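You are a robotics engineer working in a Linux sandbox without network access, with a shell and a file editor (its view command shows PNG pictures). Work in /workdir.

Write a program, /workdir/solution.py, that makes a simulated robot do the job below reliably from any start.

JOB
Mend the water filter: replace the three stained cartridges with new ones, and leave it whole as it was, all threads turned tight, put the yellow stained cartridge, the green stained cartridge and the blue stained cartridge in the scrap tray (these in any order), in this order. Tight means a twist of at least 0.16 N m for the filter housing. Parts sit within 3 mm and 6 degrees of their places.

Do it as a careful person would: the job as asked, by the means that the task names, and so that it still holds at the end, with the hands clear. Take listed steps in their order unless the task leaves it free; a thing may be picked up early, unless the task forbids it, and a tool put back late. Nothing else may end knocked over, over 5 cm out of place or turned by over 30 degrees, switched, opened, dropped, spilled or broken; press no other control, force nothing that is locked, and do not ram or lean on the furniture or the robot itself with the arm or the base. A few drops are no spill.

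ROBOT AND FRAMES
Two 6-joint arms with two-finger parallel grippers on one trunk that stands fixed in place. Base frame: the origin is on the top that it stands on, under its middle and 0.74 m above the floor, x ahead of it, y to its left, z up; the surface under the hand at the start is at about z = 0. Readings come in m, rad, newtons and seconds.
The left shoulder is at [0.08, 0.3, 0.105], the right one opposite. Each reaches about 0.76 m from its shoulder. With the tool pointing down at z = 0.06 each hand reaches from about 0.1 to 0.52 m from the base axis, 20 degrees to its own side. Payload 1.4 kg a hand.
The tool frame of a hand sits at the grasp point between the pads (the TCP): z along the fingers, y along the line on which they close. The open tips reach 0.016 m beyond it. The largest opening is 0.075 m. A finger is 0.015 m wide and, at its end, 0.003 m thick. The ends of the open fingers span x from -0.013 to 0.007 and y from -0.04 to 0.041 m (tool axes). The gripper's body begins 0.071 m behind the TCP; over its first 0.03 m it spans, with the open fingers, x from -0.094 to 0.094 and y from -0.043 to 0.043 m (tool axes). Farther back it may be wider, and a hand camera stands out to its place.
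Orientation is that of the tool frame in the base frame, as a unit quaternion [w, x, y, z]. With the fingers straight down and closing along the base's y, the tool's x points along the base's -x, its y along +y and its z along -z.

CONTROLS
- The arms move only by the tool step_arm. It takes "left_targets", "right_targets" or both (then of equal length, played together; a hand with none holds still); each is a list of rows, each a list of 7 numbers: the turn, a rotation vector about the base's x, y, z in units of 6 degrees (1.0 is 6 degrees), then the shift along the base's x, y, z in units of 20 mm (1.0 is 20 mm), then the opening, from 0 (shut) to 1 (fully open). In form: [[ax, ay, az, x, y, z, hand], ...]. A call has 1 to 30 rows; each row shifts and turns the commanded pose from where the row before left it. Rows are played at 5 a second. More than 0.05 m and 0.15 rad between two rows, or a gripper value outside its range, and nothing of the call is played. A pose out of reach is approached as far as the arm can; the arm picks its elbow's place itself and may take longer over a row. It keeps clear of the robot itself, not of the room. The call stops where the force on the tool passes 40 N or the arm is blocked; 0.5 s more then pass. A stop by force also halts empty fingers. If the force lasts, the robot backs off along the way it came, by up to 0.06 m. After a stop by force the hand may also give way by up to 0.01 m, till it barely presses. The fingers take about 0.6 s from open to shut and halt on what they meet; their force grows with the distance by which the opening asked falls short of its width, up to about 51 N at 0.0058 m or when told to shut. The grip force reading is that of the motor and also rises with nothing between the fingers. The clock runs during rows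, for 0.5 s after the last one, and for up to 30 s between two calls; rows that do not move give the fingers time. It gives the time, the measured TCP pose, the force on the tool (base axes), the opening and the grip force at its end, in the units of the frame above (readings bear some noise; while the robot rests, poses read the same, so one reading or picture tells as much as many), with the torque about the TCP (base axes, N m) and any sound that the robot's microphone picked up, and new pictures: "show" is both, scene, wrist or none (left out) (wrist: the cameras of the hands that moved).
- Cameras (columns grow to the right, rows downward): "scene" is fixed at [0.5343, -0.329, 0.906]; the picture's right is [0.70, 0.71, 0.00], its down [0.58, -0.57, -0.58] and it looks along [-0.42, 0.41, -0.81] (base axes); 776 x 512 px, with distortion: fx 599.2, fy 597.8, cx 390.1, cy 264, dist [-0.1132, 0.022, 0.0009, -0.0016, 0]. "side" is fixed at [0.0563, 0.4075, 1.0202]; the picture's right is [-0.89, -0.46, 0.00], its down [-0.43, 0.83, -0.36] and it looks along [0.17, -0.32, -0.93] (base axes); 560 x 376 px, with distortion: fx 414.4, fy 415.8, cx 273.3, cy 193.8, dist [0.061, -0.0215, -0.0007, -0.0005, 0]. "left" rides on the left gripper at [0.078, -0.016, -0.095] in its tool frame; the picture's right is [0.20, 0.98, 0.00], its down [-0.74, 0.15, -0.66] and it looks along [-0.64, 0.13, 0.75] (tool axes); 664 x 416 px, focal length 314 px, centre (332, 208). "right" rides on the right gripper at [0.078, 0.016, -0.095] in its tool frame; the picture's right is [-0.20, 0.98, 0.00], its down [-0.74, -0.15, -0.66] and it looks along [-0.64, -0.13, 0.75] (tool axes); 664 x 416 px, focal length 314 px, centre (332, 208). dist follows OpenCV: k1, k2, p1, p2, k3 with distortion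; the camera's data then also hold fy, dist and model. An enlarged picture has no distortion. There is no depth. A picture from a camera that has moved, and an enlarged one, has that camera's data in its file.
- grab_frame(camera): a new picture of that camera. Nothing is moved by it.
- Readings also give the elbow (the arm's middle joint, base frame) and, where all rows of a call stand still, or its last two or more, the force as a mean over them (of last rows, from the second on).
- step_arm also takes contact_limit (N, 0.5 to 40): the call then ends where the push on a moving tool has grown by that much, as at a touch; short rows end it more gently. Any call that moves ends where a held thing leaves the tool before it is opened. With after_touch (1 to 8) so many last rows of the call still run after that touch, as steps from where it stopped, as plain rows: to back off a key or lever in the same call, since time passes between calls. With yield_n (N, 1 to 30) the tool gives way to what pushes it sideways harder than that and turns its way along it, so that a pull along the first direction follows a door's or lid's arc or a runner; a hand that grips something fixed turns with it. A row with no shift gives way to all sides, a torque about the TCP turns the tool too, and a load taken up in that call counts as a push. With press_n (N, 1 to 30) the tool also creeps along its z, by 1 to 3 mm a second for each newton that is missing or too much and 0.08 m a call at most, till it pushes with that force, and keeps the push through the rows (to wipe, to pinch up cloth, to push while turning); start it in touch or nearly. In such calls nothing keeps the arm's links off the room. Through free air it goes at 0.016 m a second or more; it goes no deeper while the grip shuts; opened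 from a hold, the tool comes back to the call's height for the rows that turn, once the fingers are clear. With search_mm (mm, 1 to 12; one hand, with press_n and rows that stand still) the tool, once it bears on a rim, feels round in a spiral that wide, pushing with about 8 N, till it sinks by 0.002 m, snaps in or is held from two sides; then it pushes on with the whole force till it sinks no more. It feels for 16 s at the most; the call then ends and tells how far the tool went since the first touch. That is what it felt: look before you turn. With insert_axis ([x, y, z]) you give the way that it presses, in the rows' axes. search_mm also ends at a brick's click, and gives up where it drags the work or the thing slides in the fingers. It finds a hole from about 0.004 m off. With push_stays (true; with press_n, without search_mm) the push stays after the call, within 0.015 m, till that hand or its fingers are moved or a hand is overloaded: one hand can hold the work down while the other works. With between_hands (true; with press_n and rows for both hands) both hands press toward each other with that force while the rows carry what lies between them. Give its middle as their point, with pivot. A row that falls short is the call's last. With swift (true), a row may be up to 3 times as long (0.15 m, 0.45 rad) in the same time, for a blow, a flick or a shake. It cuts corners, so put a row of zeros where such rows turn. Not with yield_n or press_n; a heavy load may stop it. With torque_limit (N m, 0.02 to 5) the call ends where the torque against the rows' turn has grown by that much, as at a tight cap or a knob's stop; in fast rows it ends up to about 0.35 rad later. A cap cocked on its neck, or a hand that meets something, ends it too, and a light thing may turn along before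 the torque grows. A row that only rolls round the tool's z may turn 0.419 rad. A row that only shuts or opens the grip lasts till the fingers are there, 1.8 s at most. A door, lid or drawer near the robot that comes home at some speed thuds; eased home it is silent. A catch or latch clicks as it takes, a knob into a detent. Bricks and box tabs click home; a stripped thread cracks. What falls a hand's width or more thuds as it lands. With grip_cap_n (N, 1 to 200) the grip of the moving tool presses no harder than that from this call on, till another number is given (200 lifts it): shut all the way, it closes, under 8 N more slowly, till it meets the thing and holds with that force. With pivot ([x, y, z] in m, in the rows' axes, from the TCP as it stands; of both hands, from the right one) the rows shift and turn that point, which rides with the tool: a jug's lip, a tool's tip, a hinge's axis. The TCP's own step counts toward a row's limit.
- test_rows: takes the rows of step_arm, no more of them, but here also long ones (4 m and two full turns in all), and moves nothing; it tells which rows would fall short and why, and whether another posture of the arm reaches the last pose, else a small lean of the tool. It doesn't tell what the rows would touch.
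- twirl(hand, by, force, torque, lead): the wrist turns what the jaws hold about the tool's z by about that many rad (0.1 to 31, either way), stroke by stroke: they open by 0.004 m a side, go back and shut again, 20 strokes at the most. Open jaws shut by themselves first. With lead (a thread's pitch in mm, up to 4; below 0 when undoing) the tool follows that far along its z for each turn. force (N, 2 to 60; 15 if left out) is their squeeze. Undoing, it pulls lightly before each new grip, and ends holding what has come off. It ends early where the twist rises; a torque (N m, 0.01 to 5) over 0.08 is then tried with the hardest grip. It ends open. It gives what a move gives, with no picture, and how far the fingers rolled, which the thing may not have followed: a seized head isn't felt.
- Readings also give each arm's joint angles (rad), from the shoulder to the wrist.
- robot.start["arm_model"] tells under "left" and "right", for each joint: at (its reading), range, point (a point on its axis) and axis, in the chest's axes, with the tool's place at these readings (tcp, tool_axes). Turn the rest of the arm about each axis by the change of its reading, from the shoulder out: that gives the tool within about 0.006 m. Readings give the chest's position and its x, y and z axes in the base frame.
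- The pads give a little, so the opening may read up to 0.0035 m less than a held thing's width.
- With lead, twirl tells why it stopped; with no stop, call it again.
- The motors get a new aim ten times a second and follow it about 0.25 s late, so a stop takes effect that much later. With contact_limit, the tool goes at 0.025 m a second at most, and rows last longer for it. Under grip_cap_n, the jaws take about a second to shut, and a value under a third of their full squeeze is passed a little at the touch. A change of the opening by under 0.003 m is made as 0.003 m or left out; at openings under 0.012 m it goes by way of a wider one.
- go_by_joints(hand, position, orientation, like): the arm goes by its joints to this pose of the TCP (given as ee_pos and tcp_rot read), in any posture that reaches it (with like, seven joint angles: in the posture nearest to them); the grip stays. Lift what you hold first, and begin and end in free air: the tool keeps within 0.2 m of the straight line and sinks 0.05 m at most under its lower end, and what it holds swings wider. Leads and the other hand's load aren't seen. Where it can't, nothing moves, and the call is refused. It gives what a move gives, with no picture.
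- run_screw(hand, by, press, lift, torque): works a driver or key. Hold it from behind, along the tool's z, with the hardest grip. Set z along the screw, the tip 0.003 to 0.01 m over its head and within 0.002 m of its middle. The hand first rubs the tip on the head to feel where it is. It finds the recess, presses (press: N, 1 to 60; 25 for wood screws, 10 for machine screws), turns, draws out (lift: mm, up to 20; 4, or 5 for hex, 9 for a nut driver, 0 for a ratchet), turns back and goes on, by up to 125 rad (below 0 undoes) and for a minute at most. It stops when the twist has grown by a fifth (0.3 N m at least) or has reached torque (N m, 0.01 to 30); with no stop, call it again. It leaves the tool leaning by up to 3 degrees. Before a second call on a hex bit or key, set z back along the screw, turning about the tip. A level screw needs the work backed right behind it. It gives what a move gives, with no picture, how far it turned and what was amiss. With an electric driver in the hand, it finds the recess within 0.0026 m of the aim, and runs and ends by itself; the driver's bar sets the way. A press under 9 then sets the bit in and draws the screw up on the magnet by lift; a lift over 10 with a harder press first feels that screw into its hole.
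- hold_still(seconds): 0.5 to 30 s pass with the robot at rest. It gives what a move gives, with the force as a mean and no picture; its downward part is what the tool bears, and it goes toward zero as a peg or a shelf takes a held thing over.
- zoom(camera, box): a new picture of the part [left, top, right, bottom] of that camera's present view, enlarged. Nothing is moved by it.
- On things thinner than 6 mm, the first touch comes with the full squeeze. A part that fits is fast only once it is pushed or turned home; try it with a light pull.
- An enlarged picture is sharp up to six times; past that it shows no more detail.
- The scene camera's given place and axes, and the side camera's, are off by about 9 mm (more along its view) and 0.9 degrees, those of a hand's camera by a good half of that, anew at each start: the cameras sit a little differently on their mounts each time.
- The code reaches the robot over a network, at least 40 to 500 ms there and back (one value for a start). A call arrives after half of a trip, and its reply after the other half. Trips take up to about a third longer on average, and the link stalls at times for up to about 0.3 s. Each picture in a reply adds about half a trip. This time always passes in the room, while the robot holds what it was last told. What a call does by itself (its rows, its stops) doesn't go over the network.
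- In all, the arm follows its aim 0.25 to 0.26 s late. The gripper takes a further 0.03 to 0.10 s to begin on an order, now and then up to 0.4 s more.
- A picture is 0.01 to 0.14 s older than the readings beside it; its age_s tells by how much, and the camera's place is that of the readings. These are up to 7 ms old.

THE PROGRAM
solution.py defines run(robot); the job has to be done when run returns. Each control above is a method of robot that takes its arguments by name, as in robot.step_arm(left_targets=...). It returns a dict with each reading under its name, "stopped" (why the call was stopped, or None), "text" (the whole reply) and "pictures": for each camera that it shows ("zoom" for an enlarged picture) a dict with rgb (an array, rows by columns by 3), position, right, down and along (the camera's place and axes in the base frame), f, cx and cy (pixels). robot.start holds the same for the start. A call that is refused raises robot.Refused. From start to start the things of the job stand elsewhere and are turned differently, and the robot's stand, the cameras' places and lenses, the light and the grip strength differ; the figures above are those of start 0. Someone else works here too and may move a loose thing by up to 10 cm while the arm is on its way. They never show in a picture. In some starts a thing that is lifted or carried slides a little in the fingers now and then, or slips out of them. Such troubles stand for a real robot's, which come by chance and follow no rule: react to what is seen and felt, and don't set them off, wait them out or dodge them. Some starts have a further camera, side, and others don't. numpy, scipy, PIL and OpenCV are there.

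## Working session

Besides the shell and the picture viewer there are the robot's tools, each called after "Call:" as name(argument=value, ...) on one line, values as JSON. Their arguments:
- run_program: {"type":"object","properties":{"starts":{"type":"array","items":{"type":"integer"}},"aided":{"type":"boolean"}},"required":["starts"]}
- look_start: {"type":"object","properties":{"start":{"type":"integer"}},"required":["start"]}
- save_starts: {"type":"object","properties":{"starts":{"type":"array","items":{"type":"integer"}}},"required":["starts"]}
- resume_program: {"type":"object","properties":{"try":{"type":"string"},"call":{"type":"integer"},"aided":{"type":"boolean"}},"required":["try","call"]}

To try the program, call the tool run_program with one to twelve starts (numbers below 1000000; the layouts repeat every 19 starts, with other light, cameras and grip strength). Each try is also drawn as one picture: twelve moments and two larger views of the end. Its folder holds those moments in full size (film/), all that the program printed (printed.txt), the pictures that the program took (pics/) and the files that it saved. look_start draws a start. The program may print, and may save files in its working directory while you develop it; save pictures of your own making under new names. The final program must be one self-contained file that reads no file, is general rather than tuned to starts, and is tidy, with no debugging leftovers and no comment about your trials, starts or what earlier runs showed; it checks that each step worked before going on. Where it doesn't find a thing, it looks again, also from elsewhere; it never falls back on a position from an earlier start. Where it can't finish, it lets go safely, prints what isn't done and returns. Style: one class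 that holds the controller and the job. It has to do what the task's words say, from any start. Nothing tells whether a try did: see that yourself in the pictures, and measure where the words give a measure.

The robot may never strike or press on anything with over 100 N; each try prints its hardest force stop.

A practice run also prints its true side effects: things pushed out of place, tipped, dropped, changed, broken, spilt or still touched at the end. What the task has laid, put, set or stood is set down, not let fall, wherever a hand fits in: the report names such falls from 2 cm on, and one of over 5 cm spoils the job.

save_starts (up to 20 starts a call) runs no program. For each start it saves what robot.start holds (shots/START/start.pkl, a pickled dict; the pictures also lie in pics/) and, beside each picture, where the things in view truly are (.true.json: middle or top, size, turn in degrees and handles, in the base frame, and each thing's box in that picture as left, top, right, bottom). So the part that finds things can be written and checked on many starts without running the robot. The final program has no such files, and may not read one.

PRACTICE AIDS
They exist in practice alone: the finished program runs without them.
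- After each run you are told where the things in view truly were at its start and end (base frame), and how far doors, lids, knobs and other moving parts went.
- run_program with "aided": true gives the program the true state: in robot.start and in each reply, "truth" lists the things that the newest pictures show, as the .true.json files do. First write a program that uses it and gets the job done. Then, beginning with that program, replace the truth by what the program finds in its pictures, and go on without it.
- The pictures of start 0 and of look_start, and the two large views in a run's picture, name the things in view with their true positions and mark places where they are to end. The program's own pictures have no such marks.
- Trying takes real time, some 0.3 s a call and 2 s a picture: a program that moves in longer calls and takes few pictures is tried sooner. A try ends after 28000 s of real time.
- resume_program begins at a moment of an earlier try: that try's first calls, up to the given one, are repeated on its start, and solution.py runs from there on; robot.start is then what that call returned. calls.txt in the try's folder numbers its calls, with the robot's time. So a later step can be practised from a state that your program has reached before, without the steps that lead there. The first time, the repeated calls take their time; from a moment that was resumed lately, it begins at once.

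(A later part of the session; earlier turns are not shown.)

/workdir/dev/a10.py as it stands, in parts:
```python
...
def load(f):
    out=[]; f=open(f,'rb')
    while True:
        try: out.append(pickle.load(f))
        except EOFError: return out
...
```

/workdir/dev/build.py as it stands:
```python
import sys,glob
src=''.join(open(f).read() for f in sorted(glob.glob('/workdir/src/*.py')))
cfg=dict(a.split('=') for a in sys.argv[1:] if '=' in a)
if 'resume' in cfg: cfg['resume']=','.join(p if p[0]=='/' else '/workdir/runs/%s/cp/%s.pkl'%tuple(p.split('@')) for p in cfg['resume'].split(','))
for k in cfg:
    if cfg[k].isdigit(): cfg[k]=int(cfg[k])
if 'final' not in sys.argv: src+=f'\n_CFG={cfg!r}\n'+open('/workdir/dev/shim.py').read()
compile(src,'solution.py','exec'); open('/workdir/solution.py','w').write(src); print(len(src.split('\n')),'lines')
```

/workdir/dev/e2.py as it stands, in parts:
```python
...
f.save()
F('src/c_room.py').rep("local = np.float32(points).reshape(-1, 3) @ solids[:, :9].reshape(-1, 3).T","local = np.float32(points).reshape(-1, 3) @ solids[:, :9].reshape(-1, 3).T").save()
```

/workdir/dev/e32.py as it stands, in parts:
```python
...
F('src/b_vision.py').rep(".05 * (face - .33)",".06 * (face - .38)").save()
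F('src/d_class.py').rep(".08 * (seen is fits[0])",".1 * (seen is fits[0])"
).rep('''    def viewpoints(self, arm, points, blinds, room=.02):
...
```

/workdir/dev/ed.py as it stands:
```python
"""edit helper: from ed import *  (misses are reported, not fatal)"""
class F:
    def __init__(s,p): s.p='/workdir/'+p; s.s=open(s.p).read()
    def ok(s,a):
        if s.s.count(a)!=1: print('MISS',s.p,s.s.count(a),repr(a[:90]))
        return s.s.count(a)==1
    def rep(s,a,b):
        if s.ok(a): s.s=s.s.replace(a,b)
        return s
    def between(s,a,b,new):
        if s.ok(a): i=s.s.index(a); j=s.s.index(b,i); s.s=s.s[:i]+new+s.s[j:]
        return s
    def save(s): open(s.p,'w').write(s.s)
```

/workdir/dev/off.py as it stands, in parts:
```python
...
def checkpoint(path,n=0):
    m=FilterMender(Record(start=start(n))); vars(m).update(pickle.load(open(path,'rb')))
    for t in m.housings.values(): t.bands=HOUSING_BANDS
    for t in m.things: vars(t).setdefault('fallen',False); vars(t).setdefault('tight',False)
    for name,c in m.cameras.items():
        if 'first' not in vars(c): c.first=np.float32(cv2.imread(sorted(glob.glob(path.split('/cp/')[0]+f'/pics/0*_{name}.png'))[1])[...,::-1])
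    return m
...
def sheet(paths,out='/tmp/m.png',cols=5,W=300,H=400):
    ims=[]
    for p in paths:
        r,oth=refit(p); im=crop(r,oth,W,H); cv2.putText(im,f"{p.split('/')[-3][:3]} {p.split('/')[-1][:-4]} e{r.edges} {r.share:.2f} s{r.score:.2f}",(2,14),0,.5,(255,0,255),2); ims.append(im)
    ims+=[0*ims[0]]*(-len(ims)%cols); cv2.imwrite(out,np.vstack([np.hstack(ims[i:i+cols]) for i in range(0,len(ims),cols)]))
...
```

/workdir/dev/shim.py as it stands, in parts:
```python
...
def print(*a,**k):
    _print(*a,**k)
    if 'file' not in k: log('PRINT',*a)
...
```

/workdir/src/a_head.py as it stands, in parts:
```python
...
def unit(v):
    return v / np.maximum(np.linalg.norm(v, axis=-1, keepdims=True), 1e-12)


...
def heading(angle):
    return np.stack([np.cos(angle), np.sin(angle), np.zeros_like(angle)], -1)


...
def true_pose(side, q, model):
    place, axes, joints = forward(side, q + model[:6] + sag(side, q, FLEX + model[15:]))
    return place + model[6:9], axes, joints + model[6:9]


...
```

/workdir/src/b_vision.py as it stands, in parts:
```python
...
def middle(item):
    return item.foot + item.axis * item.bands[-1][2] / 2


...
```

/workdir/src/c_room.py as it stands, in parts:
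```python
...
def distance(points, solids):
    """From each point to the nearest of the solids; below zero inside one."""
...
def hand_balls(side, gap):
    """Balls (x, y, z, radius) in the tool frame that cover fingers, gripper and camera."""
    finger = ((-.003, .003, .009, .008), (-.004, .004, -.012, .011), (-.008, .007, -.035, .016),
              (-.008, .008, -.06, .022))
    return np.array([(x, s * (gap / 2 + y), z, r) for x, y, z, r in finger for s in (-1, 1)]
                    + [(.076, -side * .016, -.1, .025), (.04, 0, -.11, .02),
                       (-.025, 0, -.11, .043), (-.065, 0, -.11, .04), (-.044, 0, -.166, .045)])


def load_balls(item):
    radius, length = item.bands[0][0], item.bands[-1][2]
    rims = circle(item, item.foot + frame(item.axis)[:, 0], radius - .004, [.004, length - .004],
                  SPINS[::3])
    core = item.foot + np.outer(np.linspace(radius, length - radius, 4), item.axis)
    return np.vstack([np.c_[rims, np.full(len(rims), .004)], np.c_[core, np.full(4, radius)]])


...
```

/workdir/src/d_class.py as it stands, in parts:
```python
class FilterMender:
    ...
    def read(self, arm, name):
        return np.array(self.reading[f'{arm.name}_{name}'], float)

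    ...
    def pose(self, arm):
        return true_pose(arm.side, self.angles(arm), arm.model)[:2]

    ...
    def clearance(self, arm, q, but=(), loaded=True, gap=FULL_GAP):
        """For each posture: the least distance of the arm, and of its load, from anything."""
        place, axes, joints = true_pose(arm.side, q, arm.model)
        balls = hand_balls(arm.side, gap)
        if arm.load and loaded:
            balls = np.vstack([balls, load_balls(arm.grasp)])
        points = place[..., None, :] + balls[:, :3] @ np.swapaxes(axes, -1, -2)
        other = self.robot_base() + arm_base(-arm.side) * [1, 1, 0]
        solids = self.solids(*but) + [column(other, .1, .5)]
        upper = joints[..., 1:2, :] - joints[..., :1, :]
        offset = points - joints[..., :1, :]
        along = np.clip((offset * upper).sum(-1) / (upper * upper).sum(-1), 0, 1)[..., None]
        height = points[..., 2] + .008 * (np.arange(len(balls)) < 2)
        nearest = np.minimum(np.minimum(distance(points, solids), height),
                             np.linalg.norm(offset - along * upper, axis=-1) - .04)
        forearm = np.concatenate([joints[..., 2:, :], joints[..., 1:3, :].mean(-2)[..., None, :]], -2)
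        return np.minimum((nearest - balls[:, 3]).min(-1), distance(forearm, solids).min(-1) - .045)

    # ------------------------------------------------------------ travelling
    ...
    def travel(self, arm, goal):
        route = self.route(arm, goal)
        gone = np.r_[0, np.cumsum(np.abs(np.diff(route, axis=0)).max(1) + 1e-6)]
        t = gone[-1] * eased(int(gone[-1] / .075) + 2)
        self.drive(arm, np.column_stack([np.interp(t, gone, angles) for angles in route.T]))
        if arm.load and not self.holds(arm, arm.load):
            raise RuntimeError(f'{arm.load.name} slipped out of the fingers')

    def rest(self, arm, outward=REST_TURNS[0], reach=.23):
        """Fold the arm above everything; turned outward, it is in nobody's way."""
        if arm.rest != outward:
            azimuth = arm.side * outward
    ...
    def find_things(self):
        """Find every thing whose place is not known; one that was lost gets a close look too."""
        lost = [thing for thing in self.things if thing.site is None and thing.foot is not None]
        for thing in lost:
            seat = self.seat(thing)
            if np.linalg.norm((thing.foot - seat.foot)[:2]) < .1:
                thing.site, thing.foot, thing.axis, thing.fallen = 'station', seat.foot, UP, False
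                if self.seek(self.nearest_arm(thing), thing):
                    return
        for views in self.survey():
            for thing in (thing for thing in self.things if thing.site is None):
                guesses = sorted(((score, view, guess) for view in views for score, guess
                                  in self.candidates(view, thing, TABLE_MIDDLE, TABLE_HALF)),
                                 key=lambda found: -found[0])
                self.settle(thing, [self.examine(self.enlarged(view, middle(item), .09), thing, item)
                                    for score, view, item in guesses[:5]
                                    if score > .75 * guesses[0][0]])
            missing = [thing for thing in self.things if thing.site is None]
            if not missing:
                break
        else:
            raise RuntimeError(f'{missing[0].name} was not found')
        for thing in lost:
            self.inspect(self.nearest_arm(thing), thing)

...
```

View /tmp/m.png

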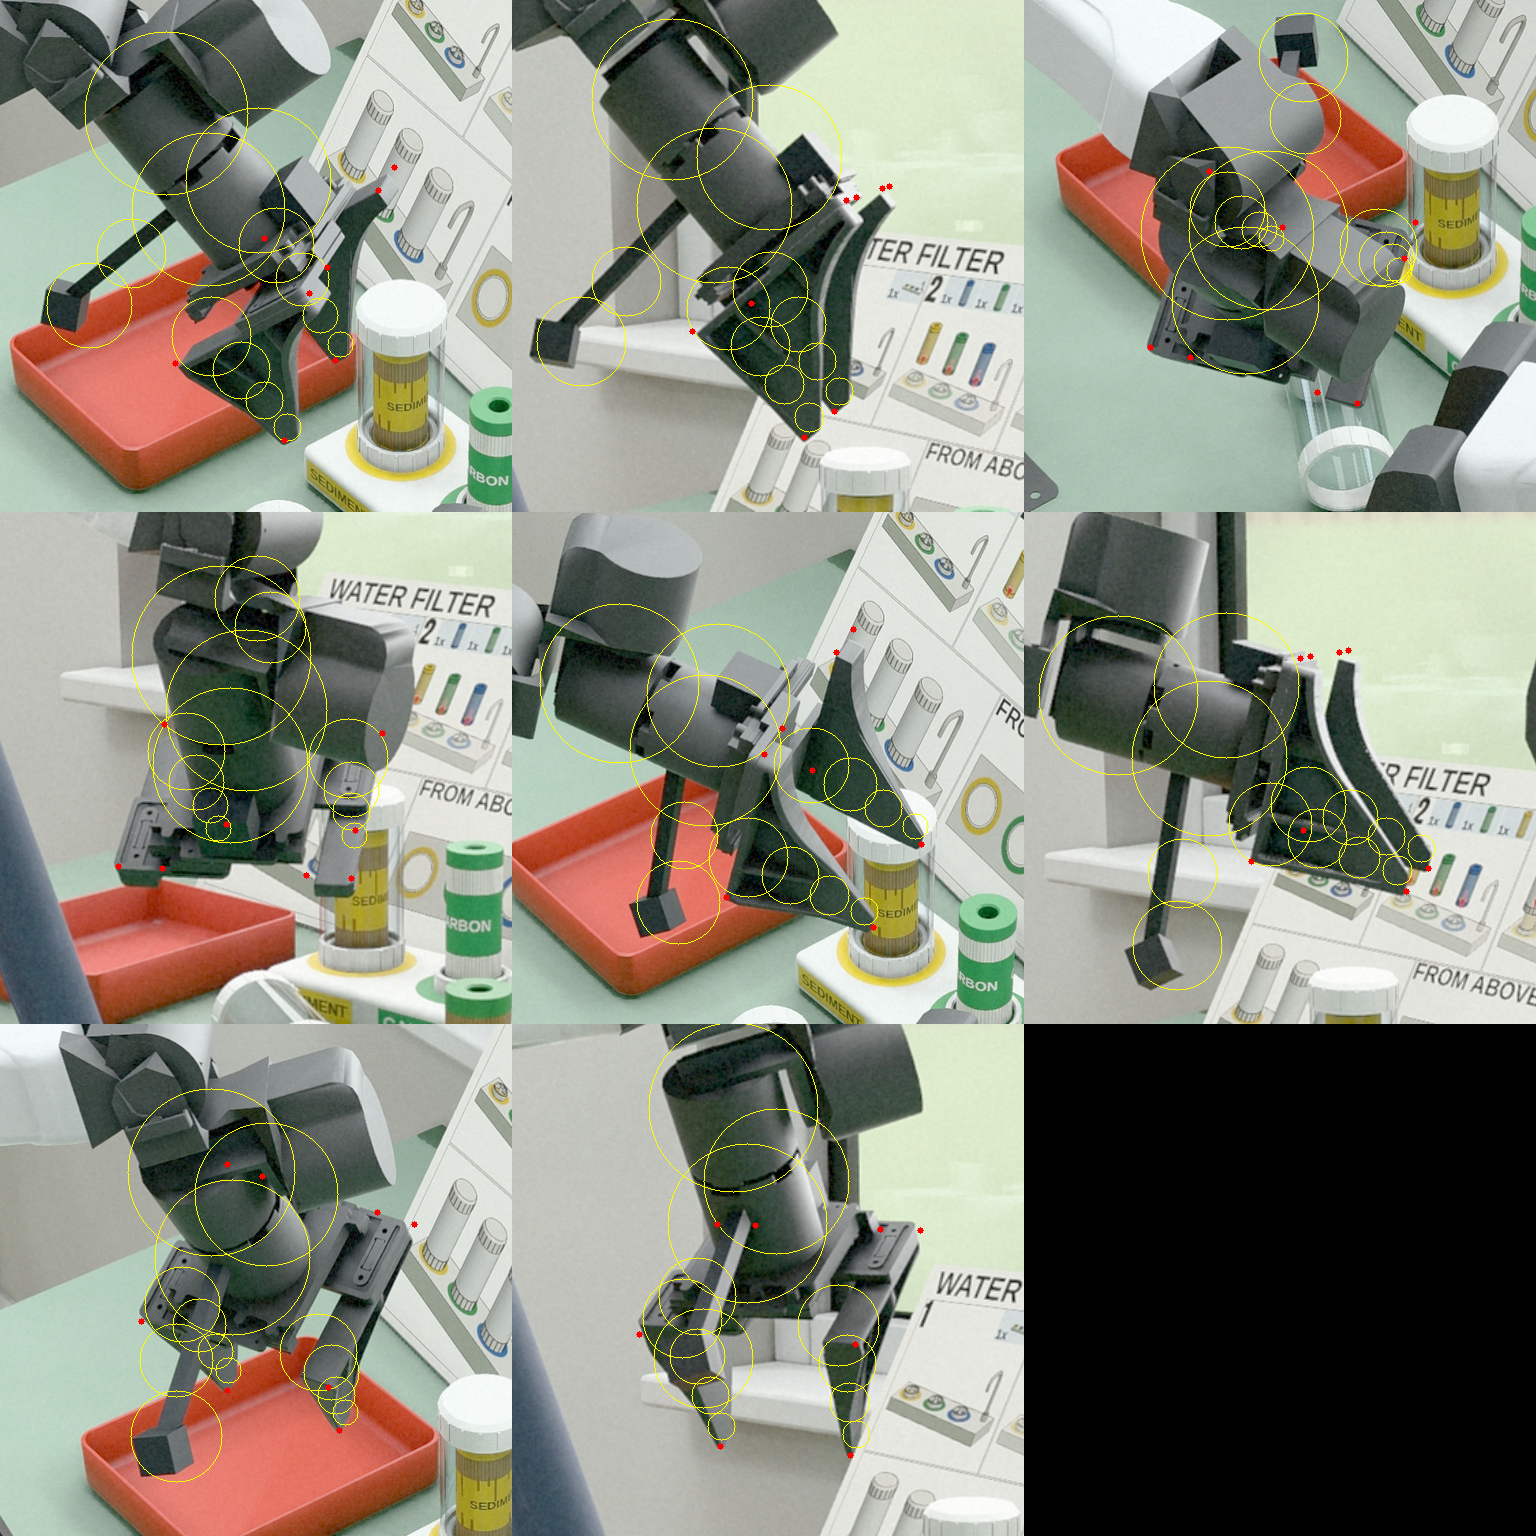

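```bash
cd /workdir/dev && cat > e34.py <<'EOF'
from ed import *
F('src/c_room.py').rep("""              (-.008, .008, -.06, .022))
""","""              (-.008, .008, -.06, .022), (-.03, .008, -.045, .016), (-.052, .012, -.062, .014),
              (-.078, .012, -.062, .014))
""").rep("""def load_balls(item):""",'''def forearm_points(side, q, joints):
    """Middles of the forearm, of the wrist's joints and of the motor that stands out from them."""
    elbow, pitch, wrist = np.moveaxis(joints[..., 1:, :], -2, 0)
    outward = np.cross(unit(wrist - pitch), heading(np.pi / 2 - side * q[..., 0]))
    return np.stack([(elbow + pitch) / 2, pitch, wrist, wrist + .045 * outward], -2)


def load_balls(item):''').save()
F('src/d_class.py').rep("""        forearm = np.concatenate([joints[..., 2:, :], joints[..., 1:3, :].mean(-2)[..., None, :]], -2)
        return np.minimum((nearest - balls[:, 3]).min(-1), distance(forearm, solids).min(-1) - .045)
""","""        forearm = distance(forearm_points(arm.side, q, joints), solids) - .045
        return np.minimum((nearest - balls[:, 3]).min(-1), forearm.min(-1))
""").rep("""            raise RuntimeError(f'{arm.load.name} slipped out of the fingers')

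    def rest(""","""            raise RuntimeError(f'{arm.load.name} slipped out of the fingers')
        if np.linalg.norm(self.pose(arm)[0] - true_pose(arm.side, goal, arm.model)[0]) > .024:
            raise RuntimeError(f'the {arm.name} arm met something on its way')

    def rest(""").save()
EOF
python e34.py; cd ..
cat > /tmp/t.py <<'EOF'
exec(open('/workdir/dev/off.py').read())
sheet(['runs/025_start15/fits/0350_0.pkl']+[f'runs/026_start15/fits/0350_{k}.pkl' for k in range(4)],cols=3,W=500,H=500)
m=checkpoint('runs/026_start15/cp/384.pkl'); arm=m.arms[0]
print(m.clearance(arm,np.array([[0.24,-0.005,2.01,1.225,1.055,1.035]])))
EOF
python /tmp/t.py
```

```text
[0.]
```

View /tmp/m.png

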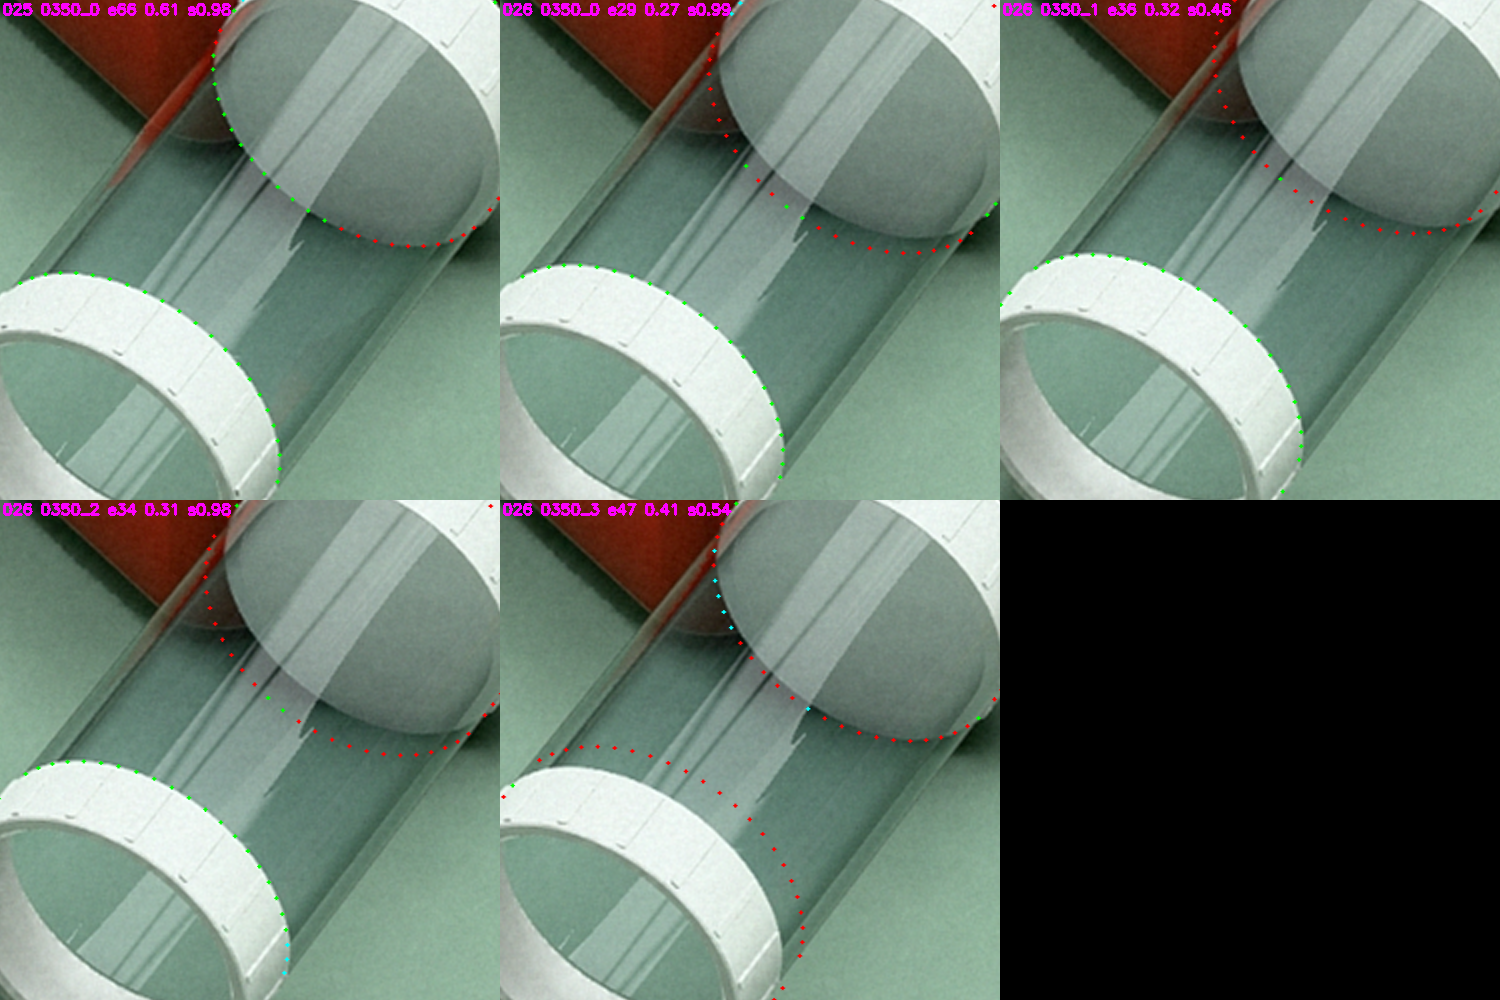

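```bash
cd /workdir/dev && cat > e35.py <<'EOF'
from ed import *
F('src/d_class.py').rep("middle(item), .09)","middle(item), .15)").save()
EOF
python e35.py; cd ..; python dev/build.py resume=022_start13@147,022_start9@126,022_start6@292 steps=3; grep -n "\-\-\-\-" -A1 runs/022_start6/log.txt | grep -A1 " 2[5-9][0-9] ----\| 3[0-2][0-9] ----" | cut -c1-120
```

```text
1970 lines
333: 257 ---- t=542 real=656 cpu=29
334- 257 > unscrew the housing of the green station
--
368: 292 ---- t=644 real=784 cpu=30
369- 292 > unscrew the housing of the green station
--
385: 303 ---- t=664 real=808 cpu=31
386- 303 > unscrew the housing of the green station
--
402: 314 ---- t=684 real=830 cpu=32
403- 314 > unscrew the housing of the green station
--
419: 325 ---- t=704 real=852 cpu=34
420- 325 > unscrew the housing of the green stationgrep: warning: stray \ before -
grep: warning: stray \ before -
grep: warning: stray \ before -
```

Call:
resume_program(try="022_start13", call=147, aided=true)

```text
start 13: the program ran to its end; ended at 410 s after 46 calls; force stops 0; side effects: none; picture: runs/030_start13/film.png
truly, at the start (base frame, m): filter cartridge middle [0.234, -0.297, 0.048], turned -32.0 degrees; filter cartridge middle [0.172, -0.185, 0.048], turned 75.0 degrees; filter cartridge middle [0.217, 0.022, 0.048], turned 79.0 degrees; filter housing middle [0.345, 0.087, 0.093], turned -90.0 degrees; filter housing middle [0.345, -0.008, 0.093], turned -90.0 degrees; filter housing middle [0.345, -0.103, 0.093], turned -90.0 degrees; stained cartridge middle [0.345, 0.087, 0.082], turned -90.0 degrees; stained cartridge middle [0.345, -0.008, 0.082], turned -90.0 degrees; stained cartridge middle [0.345, -0.103, 0.082], turned -90.0 degrees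; filter scrap top [0.295, 0.265, 0.004], turned -90.0 degrees; scrap tray middle [0.295, 0.265, 0.02], turned -90.0 degrees; leaflet middle [0.567, 0.181, 0.133], turned -91.0 degrees; filter base middle [0.345, -0.035, 0.085], turned -90.0 degrees; limiter ring middle [0.205, -0.585, 0.005], turned -90.0 degrees; swivel spout middle [0.345, -0.663, 0.052], turned 0.0 degrees; spout rest middle [0.345, -0.663, 0.023], turned 0.0 degrees
truly, at the end (base frame, m): filter cartridge middle [0.234, -0.297, 0.048], turned -32.0 degrees; filter cartridge middle [0.172, -0.185, 0.048], turned 75.0 degrees; filter cartridge middle [0.345, -0.103, 0.082], turned 113.0 degrees; filter housing middle [0.345, 0.087, 0.093], turned -90.0 degrees; filter housing middle [0.345, -0.008, 0.093], turned -90.0 degrees; filter housing middle [0.148, -0.075, 0.059], turned 85.0 degrees; stained cartridge middle [0.345, 0.087, 0.082], turned -90.0 degrees; stained cartridge middle [0.345, -0.008, 0.082], turned -90.0 degrees; stained cartridge middle [0.147, 0.106, 0.048], turned -89.0 degrees; filter scrap top [0.295, 0.265, 0.004], turned -90.0 degrees; limiter ring middle [0.205, -0.585, 0.005], turned -90.0 degrees; glide ring middle [0.205, -0.675, 0.004], turned -90.0 degrees; swivel spout middle [0.345, -0.663, 0.052], turned 0.0 degrees; spout rest middle [0.345, -0.663, 0.023], turned 0.0 degrees; scrap tray middle [0.295, 0.265, 0.02], turned -90.0 degrees; foot ring middle [0.205, -0.775, 0.006], turned -90.0 degrees
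Not done: the new green cartridge is not in the filter; the new yellow cartridge is not in the filter; the housing of the blue station is not tight; the blue stained cartridge is not in the scrap tray; the green stained cartridge is not in the scrap tray; the yellow stained cartridge is not in the scrap tray.
```

Call:
resume_program(try="022_start9", call=126, aided=true)

```text
start 9: the program ran to its end; ended at 413 s after 45 calls; force stops 0; side effects: none; picture: runs/031_start9/film.png
truly, at the start (base frame, m): filter cartridge middle [0.347, -0.213, 0.048], turned -71.0 degrees; filter cartridge middle [0.202, -0.018, 0.048], turned 49.0 degrees; filter cartridge middle [0.224, -0.187, 0.048], turned -90.0 degrees; filter housing middle [0.395, 0.187, 0.093], turned -90.0 degrees; filter housing middle [0.395, 0.092, 0.093], turned -90.0 degrees; filter housing middle [0.395, -0.003, 0.093], turned -90.0 degrees; stained cartridge middle [0.395, 0.187, 0.082], turned -90.0 degrees; stained cartridge middle [0.395, 0.092, 0.082], turned -90.0 degrees; stained cartridge middle [0.395, -0.003, 0.082], turned -90.0 degrees; filter scrap top [0.345, 0.365, 0.004], turned -90.0 degrees; scrap tray middle [0.345, 0.365, 0.02], turned -90.0 degrees; leaflet middle [0.577, 0.256, 0.133], turned -92.0 degrees; filter base middle [0.395, 0.065, 0.085], turned -90.0 degrees; swivel spout middle [0.395, -0.563, 0.052], turned 0.0 degrees; spout rest middle [0.395, -0.563, 0.023], turned 0.0 degrees
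truly, at the end (base frame, m): filter cartridge middle [0.347, -0.213, 0.048], turned -71.0 degrees; filter cartridge middle [0.202, -0.018, 0.048], turned 49.0 degrees; filter cartridge middle [0.224, -0.187, 0.048], turned -90.0 degrees; filter housing middle [0.395, 0.187, 0.093], turned -90.0 degrees; filter housing middle [0.394, 0.092, 0.093], turned -90.0 degrees; filter housing middle [0.225, 0.093, 0.059], turned 85.0 degrees; stained cartridge middle [0.395, 0.187, 0.082], turned -90.0 degrees; stained cartridge middle [0.394, 0.092, 0.082], turned -90.0 degrees; stained cartridge middle [0.25, -0.102, 0.048], turned -137.0 degrees; filter scrap top [0.345, 0.365, 0.004], turned -90.0 degrees; limiter ring middle [0.255, -0.485, 0.005], turned -90.0 degrees; glide ring middle [0.255, -0.575, 0.004], turned -90.0 degrees; foot ring middle [0.255, -0.675, 0.006], turned -90.0 degrees; swivel spout middle [0.395, -0.563, 0.052], turned 0.0 degrees; spout rest middle [0.395, -0.563, 0.023], turned 0.0 degrees; scrap tray middle [0.345, 0.365, 0.02], turned -90.0 degrees
Not done: the new blue cartridge is not in the filter; the new green cartridge is not in the filter; the new yellow cartridge is not in the filter; the housing of the blue station is not tight; the blue stained cartridge is not in the scrap tray; the green stained cartridge is not in the scrap tray; the yellow stained cartridge is not in the scrap tray.
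```

Call:
resume_program(try="022_start6", call=292, aided=true)

```text
start 6: the program ran to its end; ended at 755 s after 56 calls; force stops 0; side effects: none; picture: runs/032_start6/film.png
truly, at the start (base frame, m): filter cartridge middle [0.252, -0.287, 0.048], turned 8.0 degrees; filter cartridge middle [0.236, 0.038, 0.048], turned -170.0 degrees; filter cartridge middle [0.234, -0.103, 0.048], turned -11.0 degrees; filter housing middle [0.395, 0.187, 0.093], turned -90.0 degrees; filter housing middle [0.395, 0.092, 0.093], turned -90.0 degrees; filter housing middle [0.395, -0.003, 0.093], turned -90.0 degrees; stained cartridge middle [0.395, 0.187, 0.082], turned -90.0 degrees; stained cartridge middle [0.395, 0.092, 0.082], turned -90.0 degrees; stained cartridge middle [0.395, -0.003, 0.082], turned -90.0 degrees; filter scrap top [0.345, 0.365, 0.004], turned -90.0 degrees; scrap tray middle [0.345, 0.365, 0.02], turned -90.0 degrees; leaflet middle [0.588, 0.302, 0.133], turned -89.0 degrees; filter base middle [0.395, 0.065, 0.085], turned -90.0 degrees; limiter ring middle [0.255, -0.485, 0.005], turned -90.0 degrees; swivel spout middle [0.395, -0.563, 0.052], turned 0.0 degrees; spout rest middle [0.395, -0.563, 0.023], turned 0.0 degrees
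truly, at the end (base frame, m): filter cartridge middle [0.252, -0.287, 0.048], turned 8.0 degrees; filter cartridge middle [0.236, 0.038, 0.048], turned -170.0 degrees; filter cartridge middle [0.394, -0.003, 0.082], turned -11.0 degrees; filter housing middle [0.395, 0.187, 0.093], turned -90.0 degrees; filter housing middle [0.245, 0.169, 0.059], turned 2.0 degrees; filter housing middle [0.395, -0.003, 0.093], turned 88.0 degrees; stained cartridge middle [0.395, 0.187, 0.082], turned -90.0 degrees; stained cartridge middle [0.239, -0.085, 0.048], turned -84.0 degrees; stained cartridge middle [0.14, -0.033, 0.048], turned -111.0 degrees; filter scrap top [0.345, 0.365, 0.004], turned -90.0 degrees; limiter ring middle [0.255, -0.485, 0.005], turned -90.0 degrees; glide ring middle [0.255, -0.575, 0.004], turned -90.0 degrees; foot ring middle [0.255, -0.675, 0.006], turned -90.0 degrees; swivel spout middle [0.395, -0.563, 0.052], turned 0.0 degrees; scrap tray middle [0.345, 0.365, 0.02], turned -90.0 degrees; spout rest middle [0.395, -0.563, 0.023], turned 0.0 degrees
Not done: the new green cartridge is not in the filter; the new yellow cartridge is not in the filter; the housing of the green station is not tight; the blue stained cartridge is not in the scrap tray; the green stained cartridge is not in the scrap tray; the yellow stained cartridge is not in the scrap tray.
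```

```bash
cd /workdir && python dev/build.py && rm -rf dev/src_033 && cp -r src dev/src_033
```

```text
1970 lines
```

Call:
run_program(starts=[26,29,33,35,37,31,36,19,20,25,28,32], aided=true)

```text
start 26: the program crashed; ended at 1586 s after 703 calls; force stops 0; side effects: none; picture: runs/033_start26/film.png
truly, at the start (base frame, m): filter cartridge middle [0.286, 0.055, 0.048], turned 136.0 degrees; filter cartridge middle [0.351, -0.257, 0.048], turned -168.0 degrees; filter cartridge middle [0.109, -0.155, 0.048], turned -135.0 degrees; filter housing middle [0.395, 0.287, 0.093], turned -90.0 degrees; filter housing middle [0.395, 0.192, 0.093], turned -90.0 degrees; filter housing middle [0.395, 0.097, 0.093], turned -90.0 degrees; stained cartridge middle [0.395, 0.287, 0.082], turned -90.0 degrees; stained cartridge middle [0.395, 0.192, 0.082], turned -90.0 degrees; stained cartridge middle [0.395, 0.097, 0.082], turned -90.0 degrees; filter scrap top [0.345, 0.465, 0.004], turned -90.0 degrees; filter base middle [0.395, 0.165, 0.085], turned -90.0 degrees; swivel spout middle [0.395, -0.463, 0.052], turned 0.0 degrees; scrap tray middle [0.345, 0.465, 0.02], turned -90.0 degrees; limiter ring middle [0.255, -0.385, 0.005], turned -90.0 degrees; spout rest middle [0.395, -0.463, 0.023], turned 0.0 degrees; glide ring middle [0.255, -0.475, 0.004], turned -90.0 degrees
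truly, at the end (base frame, m): filter cartridge middle [0.395, 0.287, 0.082], turned 106.0 degrees; filter cartridge middle [0.394, 0.192, 0.082], turned -97.0 degrees; filter cartridge middle [0.395, 0.097, 0.082], turned -94.0 degrees; filter housing middle [0.395, 0.287, 0.093], turned 143.0 degrees; filter housing middle [0.395, 0.192, 0.093], turned 134.0 degrees; filter housing middle [0.395, 0.097, 0.093], turned 104.0 degrees; stained cartridge middle [0.171, 0.02, 0.048], turned -120.0 degrees; stained cartridge middle [0.266, 0.276, 0.048], turned -107.0 degrees; stained cartridge middle [0.282, 0.503, 0.052], turned 35.0 degrees; filter scrap top [0.345, 0.465, 0.004], turned -90.0 degrees; scrap tray middle [0.345, 0.465, 0.02], turned -90.0 degrees; glide ring middle [0.255, -0.475, 0.004], turned -90.0 degrees; foot ring middle [0.255, -0.575, 0.006], turned -90.0 degrees; limiter ring middle [0.255, -0.385, 0.005], turned -90.0 degrees; swivel spout middle [0.395, -0.463, 0.052], turned 0.0 degrees; spout rest middle [0.395, -0.463, 0.023], turned 0.0 degrees
tion.py", line 1885, in g
    try: r=f(s,*a,**k)
           ~^^^^^^^^^^
  File "solution.py", line 1594, in transfer
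    self.set_down(arm, part(thing.bands, target.foot + self.tray.centre - before), site)
    ~~~~~~~~~~~~~^^^^^^^^^^^^^^^^^^^^^^^^^^^^^^^^^^^^^^^^^^^^^^^^^^^^^^^^^^^^^^^^^^^^^^^
  File "solution.py", line 1885, in g
    try: r=f(s,*a,**k)
           ~^^^^^^^^^^
  File "solution.py", line 1536, in set_down
    self.release(arm, way, target, site)
    ~~~~~~~~~~~~^^^^^^^^^^^^^^^^^^^^^^^^
  File "solution.py", line 1885, in g
    try: r=f(s,*a,**k)
           ~^^^^^^^^^^
  File "solution.py", line 1525, in release
    self.inspect(arm, thing, self.angles(arm))
    ~~~~~~~~~~~~^^^^^^^^^^^^^^^^^^^^^^^^^^^^^^
  File "solution.py", line 1362, in inspect
    if not self.seek(arm, thing, near):
           ~~~~~~~~~^^^^^^^^^^^^^^^^^^
  File "solution.py", line 1885, in g
    try: r=f(s,*a,**k)
           ~^^^^^^^^^^
  File "solution.py", line 1355, in seek
    if self.measure(self.look(arm, points, blinds, near, visited, along), thing):
       ~~~~~~~~~~~~^^^^^^^^^^^^^^^^^^^^^^^^^^^^^^^^^^^^^^^^^^^^^^^^^^^^^^^^^^^^^
  File "solution.py", line 1885, in g
    try: r=f(s,*a,**k)
           ~^^^^^^^^^^
  File "solution.py", line 1322, in measure
    in self.candidates(view, thing, middle(thing), .14)]
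       ~~~~~~~~~~~~~~~^^^^^^^^^^^^^^^^^^^^^^^^^^^^^^^^^
  File "solution.py", line 1127, in candidates
    in sightings(view, thing.bands, centres, axis, others, changed)]
       ~~~~~~~~~^^^^^^^^^^^^^^^^^^^^^^^^^^^^^^^^^^^^^^^^^^^^^^^^^^^
  File "solution.py", line 495, in sightings
    centres = centres[np.maximum(*(shows(view, bands[0][3], end) * sample(changed, project(view, end))
                      ~~~~~~~~~~^^^^^^^^^^^^^^^^^^^^^^^^^^^^^^^^^^^^^^^^^^^^^^^^^^^^^^^^^^^^^^^^^^^^^^
                                   for end in ends)) > .3]
                                   ^^^^^^^^^^^^^^^^^
  File "solution.py", line 495, in <genexpr>
    centres = centres[np.maximum(*(shows(view, bands[0][3], end) * sample(changed, project(view, end))
                                   ~~~~~^^^^^^^^^^^^^^^^^^^^^^^^
  File "solution.py", line 436, in shows
    return sample(view.maps[colour], pixels) * inside(view, pixels)
           ~~~~~~^^^^^^^^^^^^^^^^^^^^^^^^^^^
  File "solution.py", line 428, in sample
    return np.concatenate(values).reshape(pixels.shape[:-1] + image.shape[2:])
           ~~~~~~~~~~~~~~^^^^^^^^
ValueError: need at least one array to concatenate

start 29: the program ran to its end; ended at 2511 s after 1612 calls; force stops 0; side effects: none; picture: runs/033_start29/film.png
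truly, at the start (base frame, m): filter cartridge middle [0.21, -0.417, 0.048], turned 87.0 degrees; filter cartridge middle [0.192, -0.266, 0.048], turned 19.0 degrees; filter cartridge middle [0.214, -0.118, 0.048], turned 94.0 degrees; filter housing middle [0.345, 0.037, 0.093], turned -90.0 degrees; filter housing middle [0.345, -0.058, 0.093], turned -90.0 degrees; filter housing middle [0.346, -0.153, 0.093], turned -90.0 degrees; stained cartridge middle [0.345, 0.037, 0.082], turned -90.0 degrees; stained cartridge middle [0.345, -0.058, 0.082], turned -90.0 degrees; stained cartridge middle [0.346, -0.153, 0.082], turned -90.0 degrees; filter scrap top [0.295, 0.215, 0.004], turned -90.0 degrees; scrap tray middle [0.295, 0.215, 0.02], turned -90.0 degrees; leaflet middle [0.526, 0.168, 0.133], turned -91.0 degrees; filter base middle [0.345, -0.085, 0.085], turned -90.0 degrees; limiter ring middle [0.205, -0.635, 0.005], turned -90.0 degrees; swivel spout middle [0.345, -0.713, 0.052], turned 0.0 degrees; spout rest middle [0.345, -0.713, 0.023], turned 0.0 degrees
truly, at the end (base frame, m): filter cartridge middle [0.21, -0.417, 0.048], turned 87.0 degrees; filter cartridge middle [0.192, -0.266, 0.048], turned 19.0 degrees; filter cartridge middle [0.224, -0.153, 0.048], turned -25.0 degrees; filter housing middle [0.345, 0.037, 0.093], turned -90.0 degrees; filter housing middle [0.345, -0.058, 0.093], turned -90.0 degrees; filter housing middle [0.176, -0.011, 0.059], turned 63.0 degrees; stained cartridge middle [0.345, 0.037, 0.082], turned -90.0 degrees; stained cartridge middle [0.345, -0.058, 0.082], turned -90.0 degrees; stained cartridge middle [0.097, -0.104, 0.048], turned 15.0 degrees; filter scrap top [0.295, 0.215, 0.004], turned -90.0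 degrees; limiter ring middle [0.205, -0.635, 0.005], turned -90.0 degrees; glide ring middle [0.205, -0.725, 0.004], turned -90.0 degrees; swivel spout middle [0.345, -0.713, 0.052], turned 0.0 degrees; spout rest middle [0.345, -0.713, 0.023], turned 0.0 degrees; scrap tray middle [0.295, 0.215, 0.02], turned -90.0 degrees; foot ring middle [0.205, -0.825, 0.006], turned -90.0 degrees
Setback: the new blue cartridge does not come down.
Setback: the right arm was stopped in row 7 (right hand): the held thing left the tool; the commanded pose is now the measured one.
Not done: the new blue cartridge is not in the filter; the new green cartridge is not in the filter; the new yellow cartridge is not in the filter; the housing of the blue station is not tight; the blue stained cartridge is not in the scrap tray; the green stained cartridge is not in the scrap tray; the yellow stained cartridge is not in the scrap tray.

start 33: the program crashed; ended at 1608 s after 646 calls; force stops 0; side effects: none; picture: runs/033_start33/film.png
truly, at the start (base frame, m): filter cartridge middle [0.006, -0.116, 0.048], turned 17.0 degrees; filter cartridge middle [0.109, 0.07, 0.048], turned 139.0 degrees; filter cartridge middle [0.208, 0.075, 0.048], turned -64.0 degrees; filter housing middle [0.341, 0.065, 0.093], turned -135.0 degrees; filter housing middle [0.274, -0.002, 0.093], turned -135.0 degrees; filter housing middle [0.206, -0.069, 0.093], turned -135.0 degrees; stained cartridge middle [0.341, 0.065, 0.082], turned -135.0 degrees; stained cartridge middle [0.274, -0.002, 0.082], turned -135.0 degrees; stained cartridge middle [0.206, -0.069, 0.082], turned -135.0 degrees; filter scrap top [0.431, 0.226, 0.004], turned -135.0 degrees; scrap tray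 middle [0.431, 0.226, 0.02], turned -135.0 degrees; filter base middle [0.255, -0.021, 0.085], turned -135.0 degrees; leaflet middle [0.583, -0.024, 0.133], turned -135.0 degrees
truly, at the end (base frame, m): filter cartridge middle [0.336, 0.071, 0.082], turned -44.0 degrees; filter cartridge middle [0.27, 0.002, 0.082], turned 73.0 degrees; filter cartridge middle [0.205, -0.066, 0.082], turned -113.0 degrees; filter housing middle [0.336, 0.071, 0.093], turned 88.0 degrees; filter housing middle [0.27, 0.002, 0.093], turned 130.0 degrees; filter housing middle [0.205, -0.067, 0.093], turned 71.0 degrees; stained cartridge middle [0.106, 0.103, 0.048], turned -100.0 degrees; stained cartridge middle [0.275, 0.356, 0.048], turned -13.0 degrees; stained cartridge middle [0.409, 0.301, 0.052], turned -21.0 degrees; filter scrap top [0.431, 0.227, 0.004], turned -135.0 degrees; scrap tray middle [0.431, 0.227, 0.02], turned -135.0 degrees; swivel spout middle [-0.19, -0.465, 0.052], turned -45.0 degrees; filter base middle [0.252, -0.017, 0.085], turned -133.0 degrees; spout rest middle [-0.189, -0.465, 0.023], turned -45.0 degrees; leaflet middle [0.583, -0.024, 0.133], turned -135.0 degrees
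truly, parts that move: third window handle turns from 0 (shut) to 90 (open) degrees: 0 at the start, 0 to 0 on the way, 0 at the end
tion.py", line 1885, in g
    try: r=f(s,*a,**k)
           ~^^^^^^^^^^
  File "solution.py", line 1594, in transfer
    self.set_down(arm, part(thing.bands, target.foot + self.tray.centre - before), site)
    ~~~~~~~~~~~~~^^^^^^^^^^^^^^^^^^^^^^^^^^^^^^^^^^^^^^^^^^^^^^^^^^^^^^^^^^^^^^^^^^^^^^^
  File "solution.py", line 1885, in g
    try: r=f(s,*a,**k)
           ~^^^^^^^^^^
  File "solution.py", line 1536, in set_down
    self.release(arm, way, target, site)
    ~~~~~~~~~~~~^^^^^^^^^^^^^^^^^^^^^^^^
  File "solution.py", line 1885, in g
    try: r=f(s,*a,**k)
           ~^^^^^^^^^^
  File "solution.py", line 1525, in release
    self.inspect(arm, thing, self.angles(arm))
    ~~~~~~~~~~~~^^^^^^^^^^^^^^^^^^^^^^^^^^^^^^
  File "solution.py", line 1362, in inspect
    if not self.seek(arm, thing, near):
           ~~~~~~~~~^^^^^^^^^^^^^^^^^^
  File "solution.py", line 1885, in g
    try: r=f(s,*a,**k)
           ~^^^^^^^^^^
  File "solution.py", line 1355, in seek
    if self.measure(self.look(arm, points, blinds, near, visited, along), thing):
       ~~~~~~~~~~~~^^^^^^^^^^^^^^^^^^^^^^^^^^^^^^^^^^^^^^^^^^^^^^^^^^^^^^^^^^^^^
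  File "solution.py", line 1885, in g
    try: r=f(s,*a,**k)
           ~^^^^^^^^^^
  File "solution.py", line 1322, in measure
    in self.candidates(view, thing, middle(thing), .14)]
       ~~~~~~~~~~~~~~~^^^^^^^^^^^^^^^^^^^^^^^^^^^^^^^^^
  File "solution.py", line 1127, in candidates
    in sightings(view, thing.bands, centres, axis, others, changed)]
       ~~~~~~~~~^^^^^^^^^^^^^^^^^^^^^^^^^^^^^^^^^^^^^^^^^^^^^^^^^^^
  File "solution.py", line 495, in sightings
    centres = centres[np.maximum(*(shows(view, bands[0][3], end) * sample(changed, project(view, end))
                      ~~~~~~~~~~^^^^^^^^^^^^^^^^^^^^^^^^^^^^^^^^^^^^^^^^^^^^^^^^^^^^^^^^^^^^^^^^^^^^^^
                                   for end in ends)) > .3]
                                   ^^^^^^^^^^^^^^^^^
  File "solution.py", line 495, in <genexpr>
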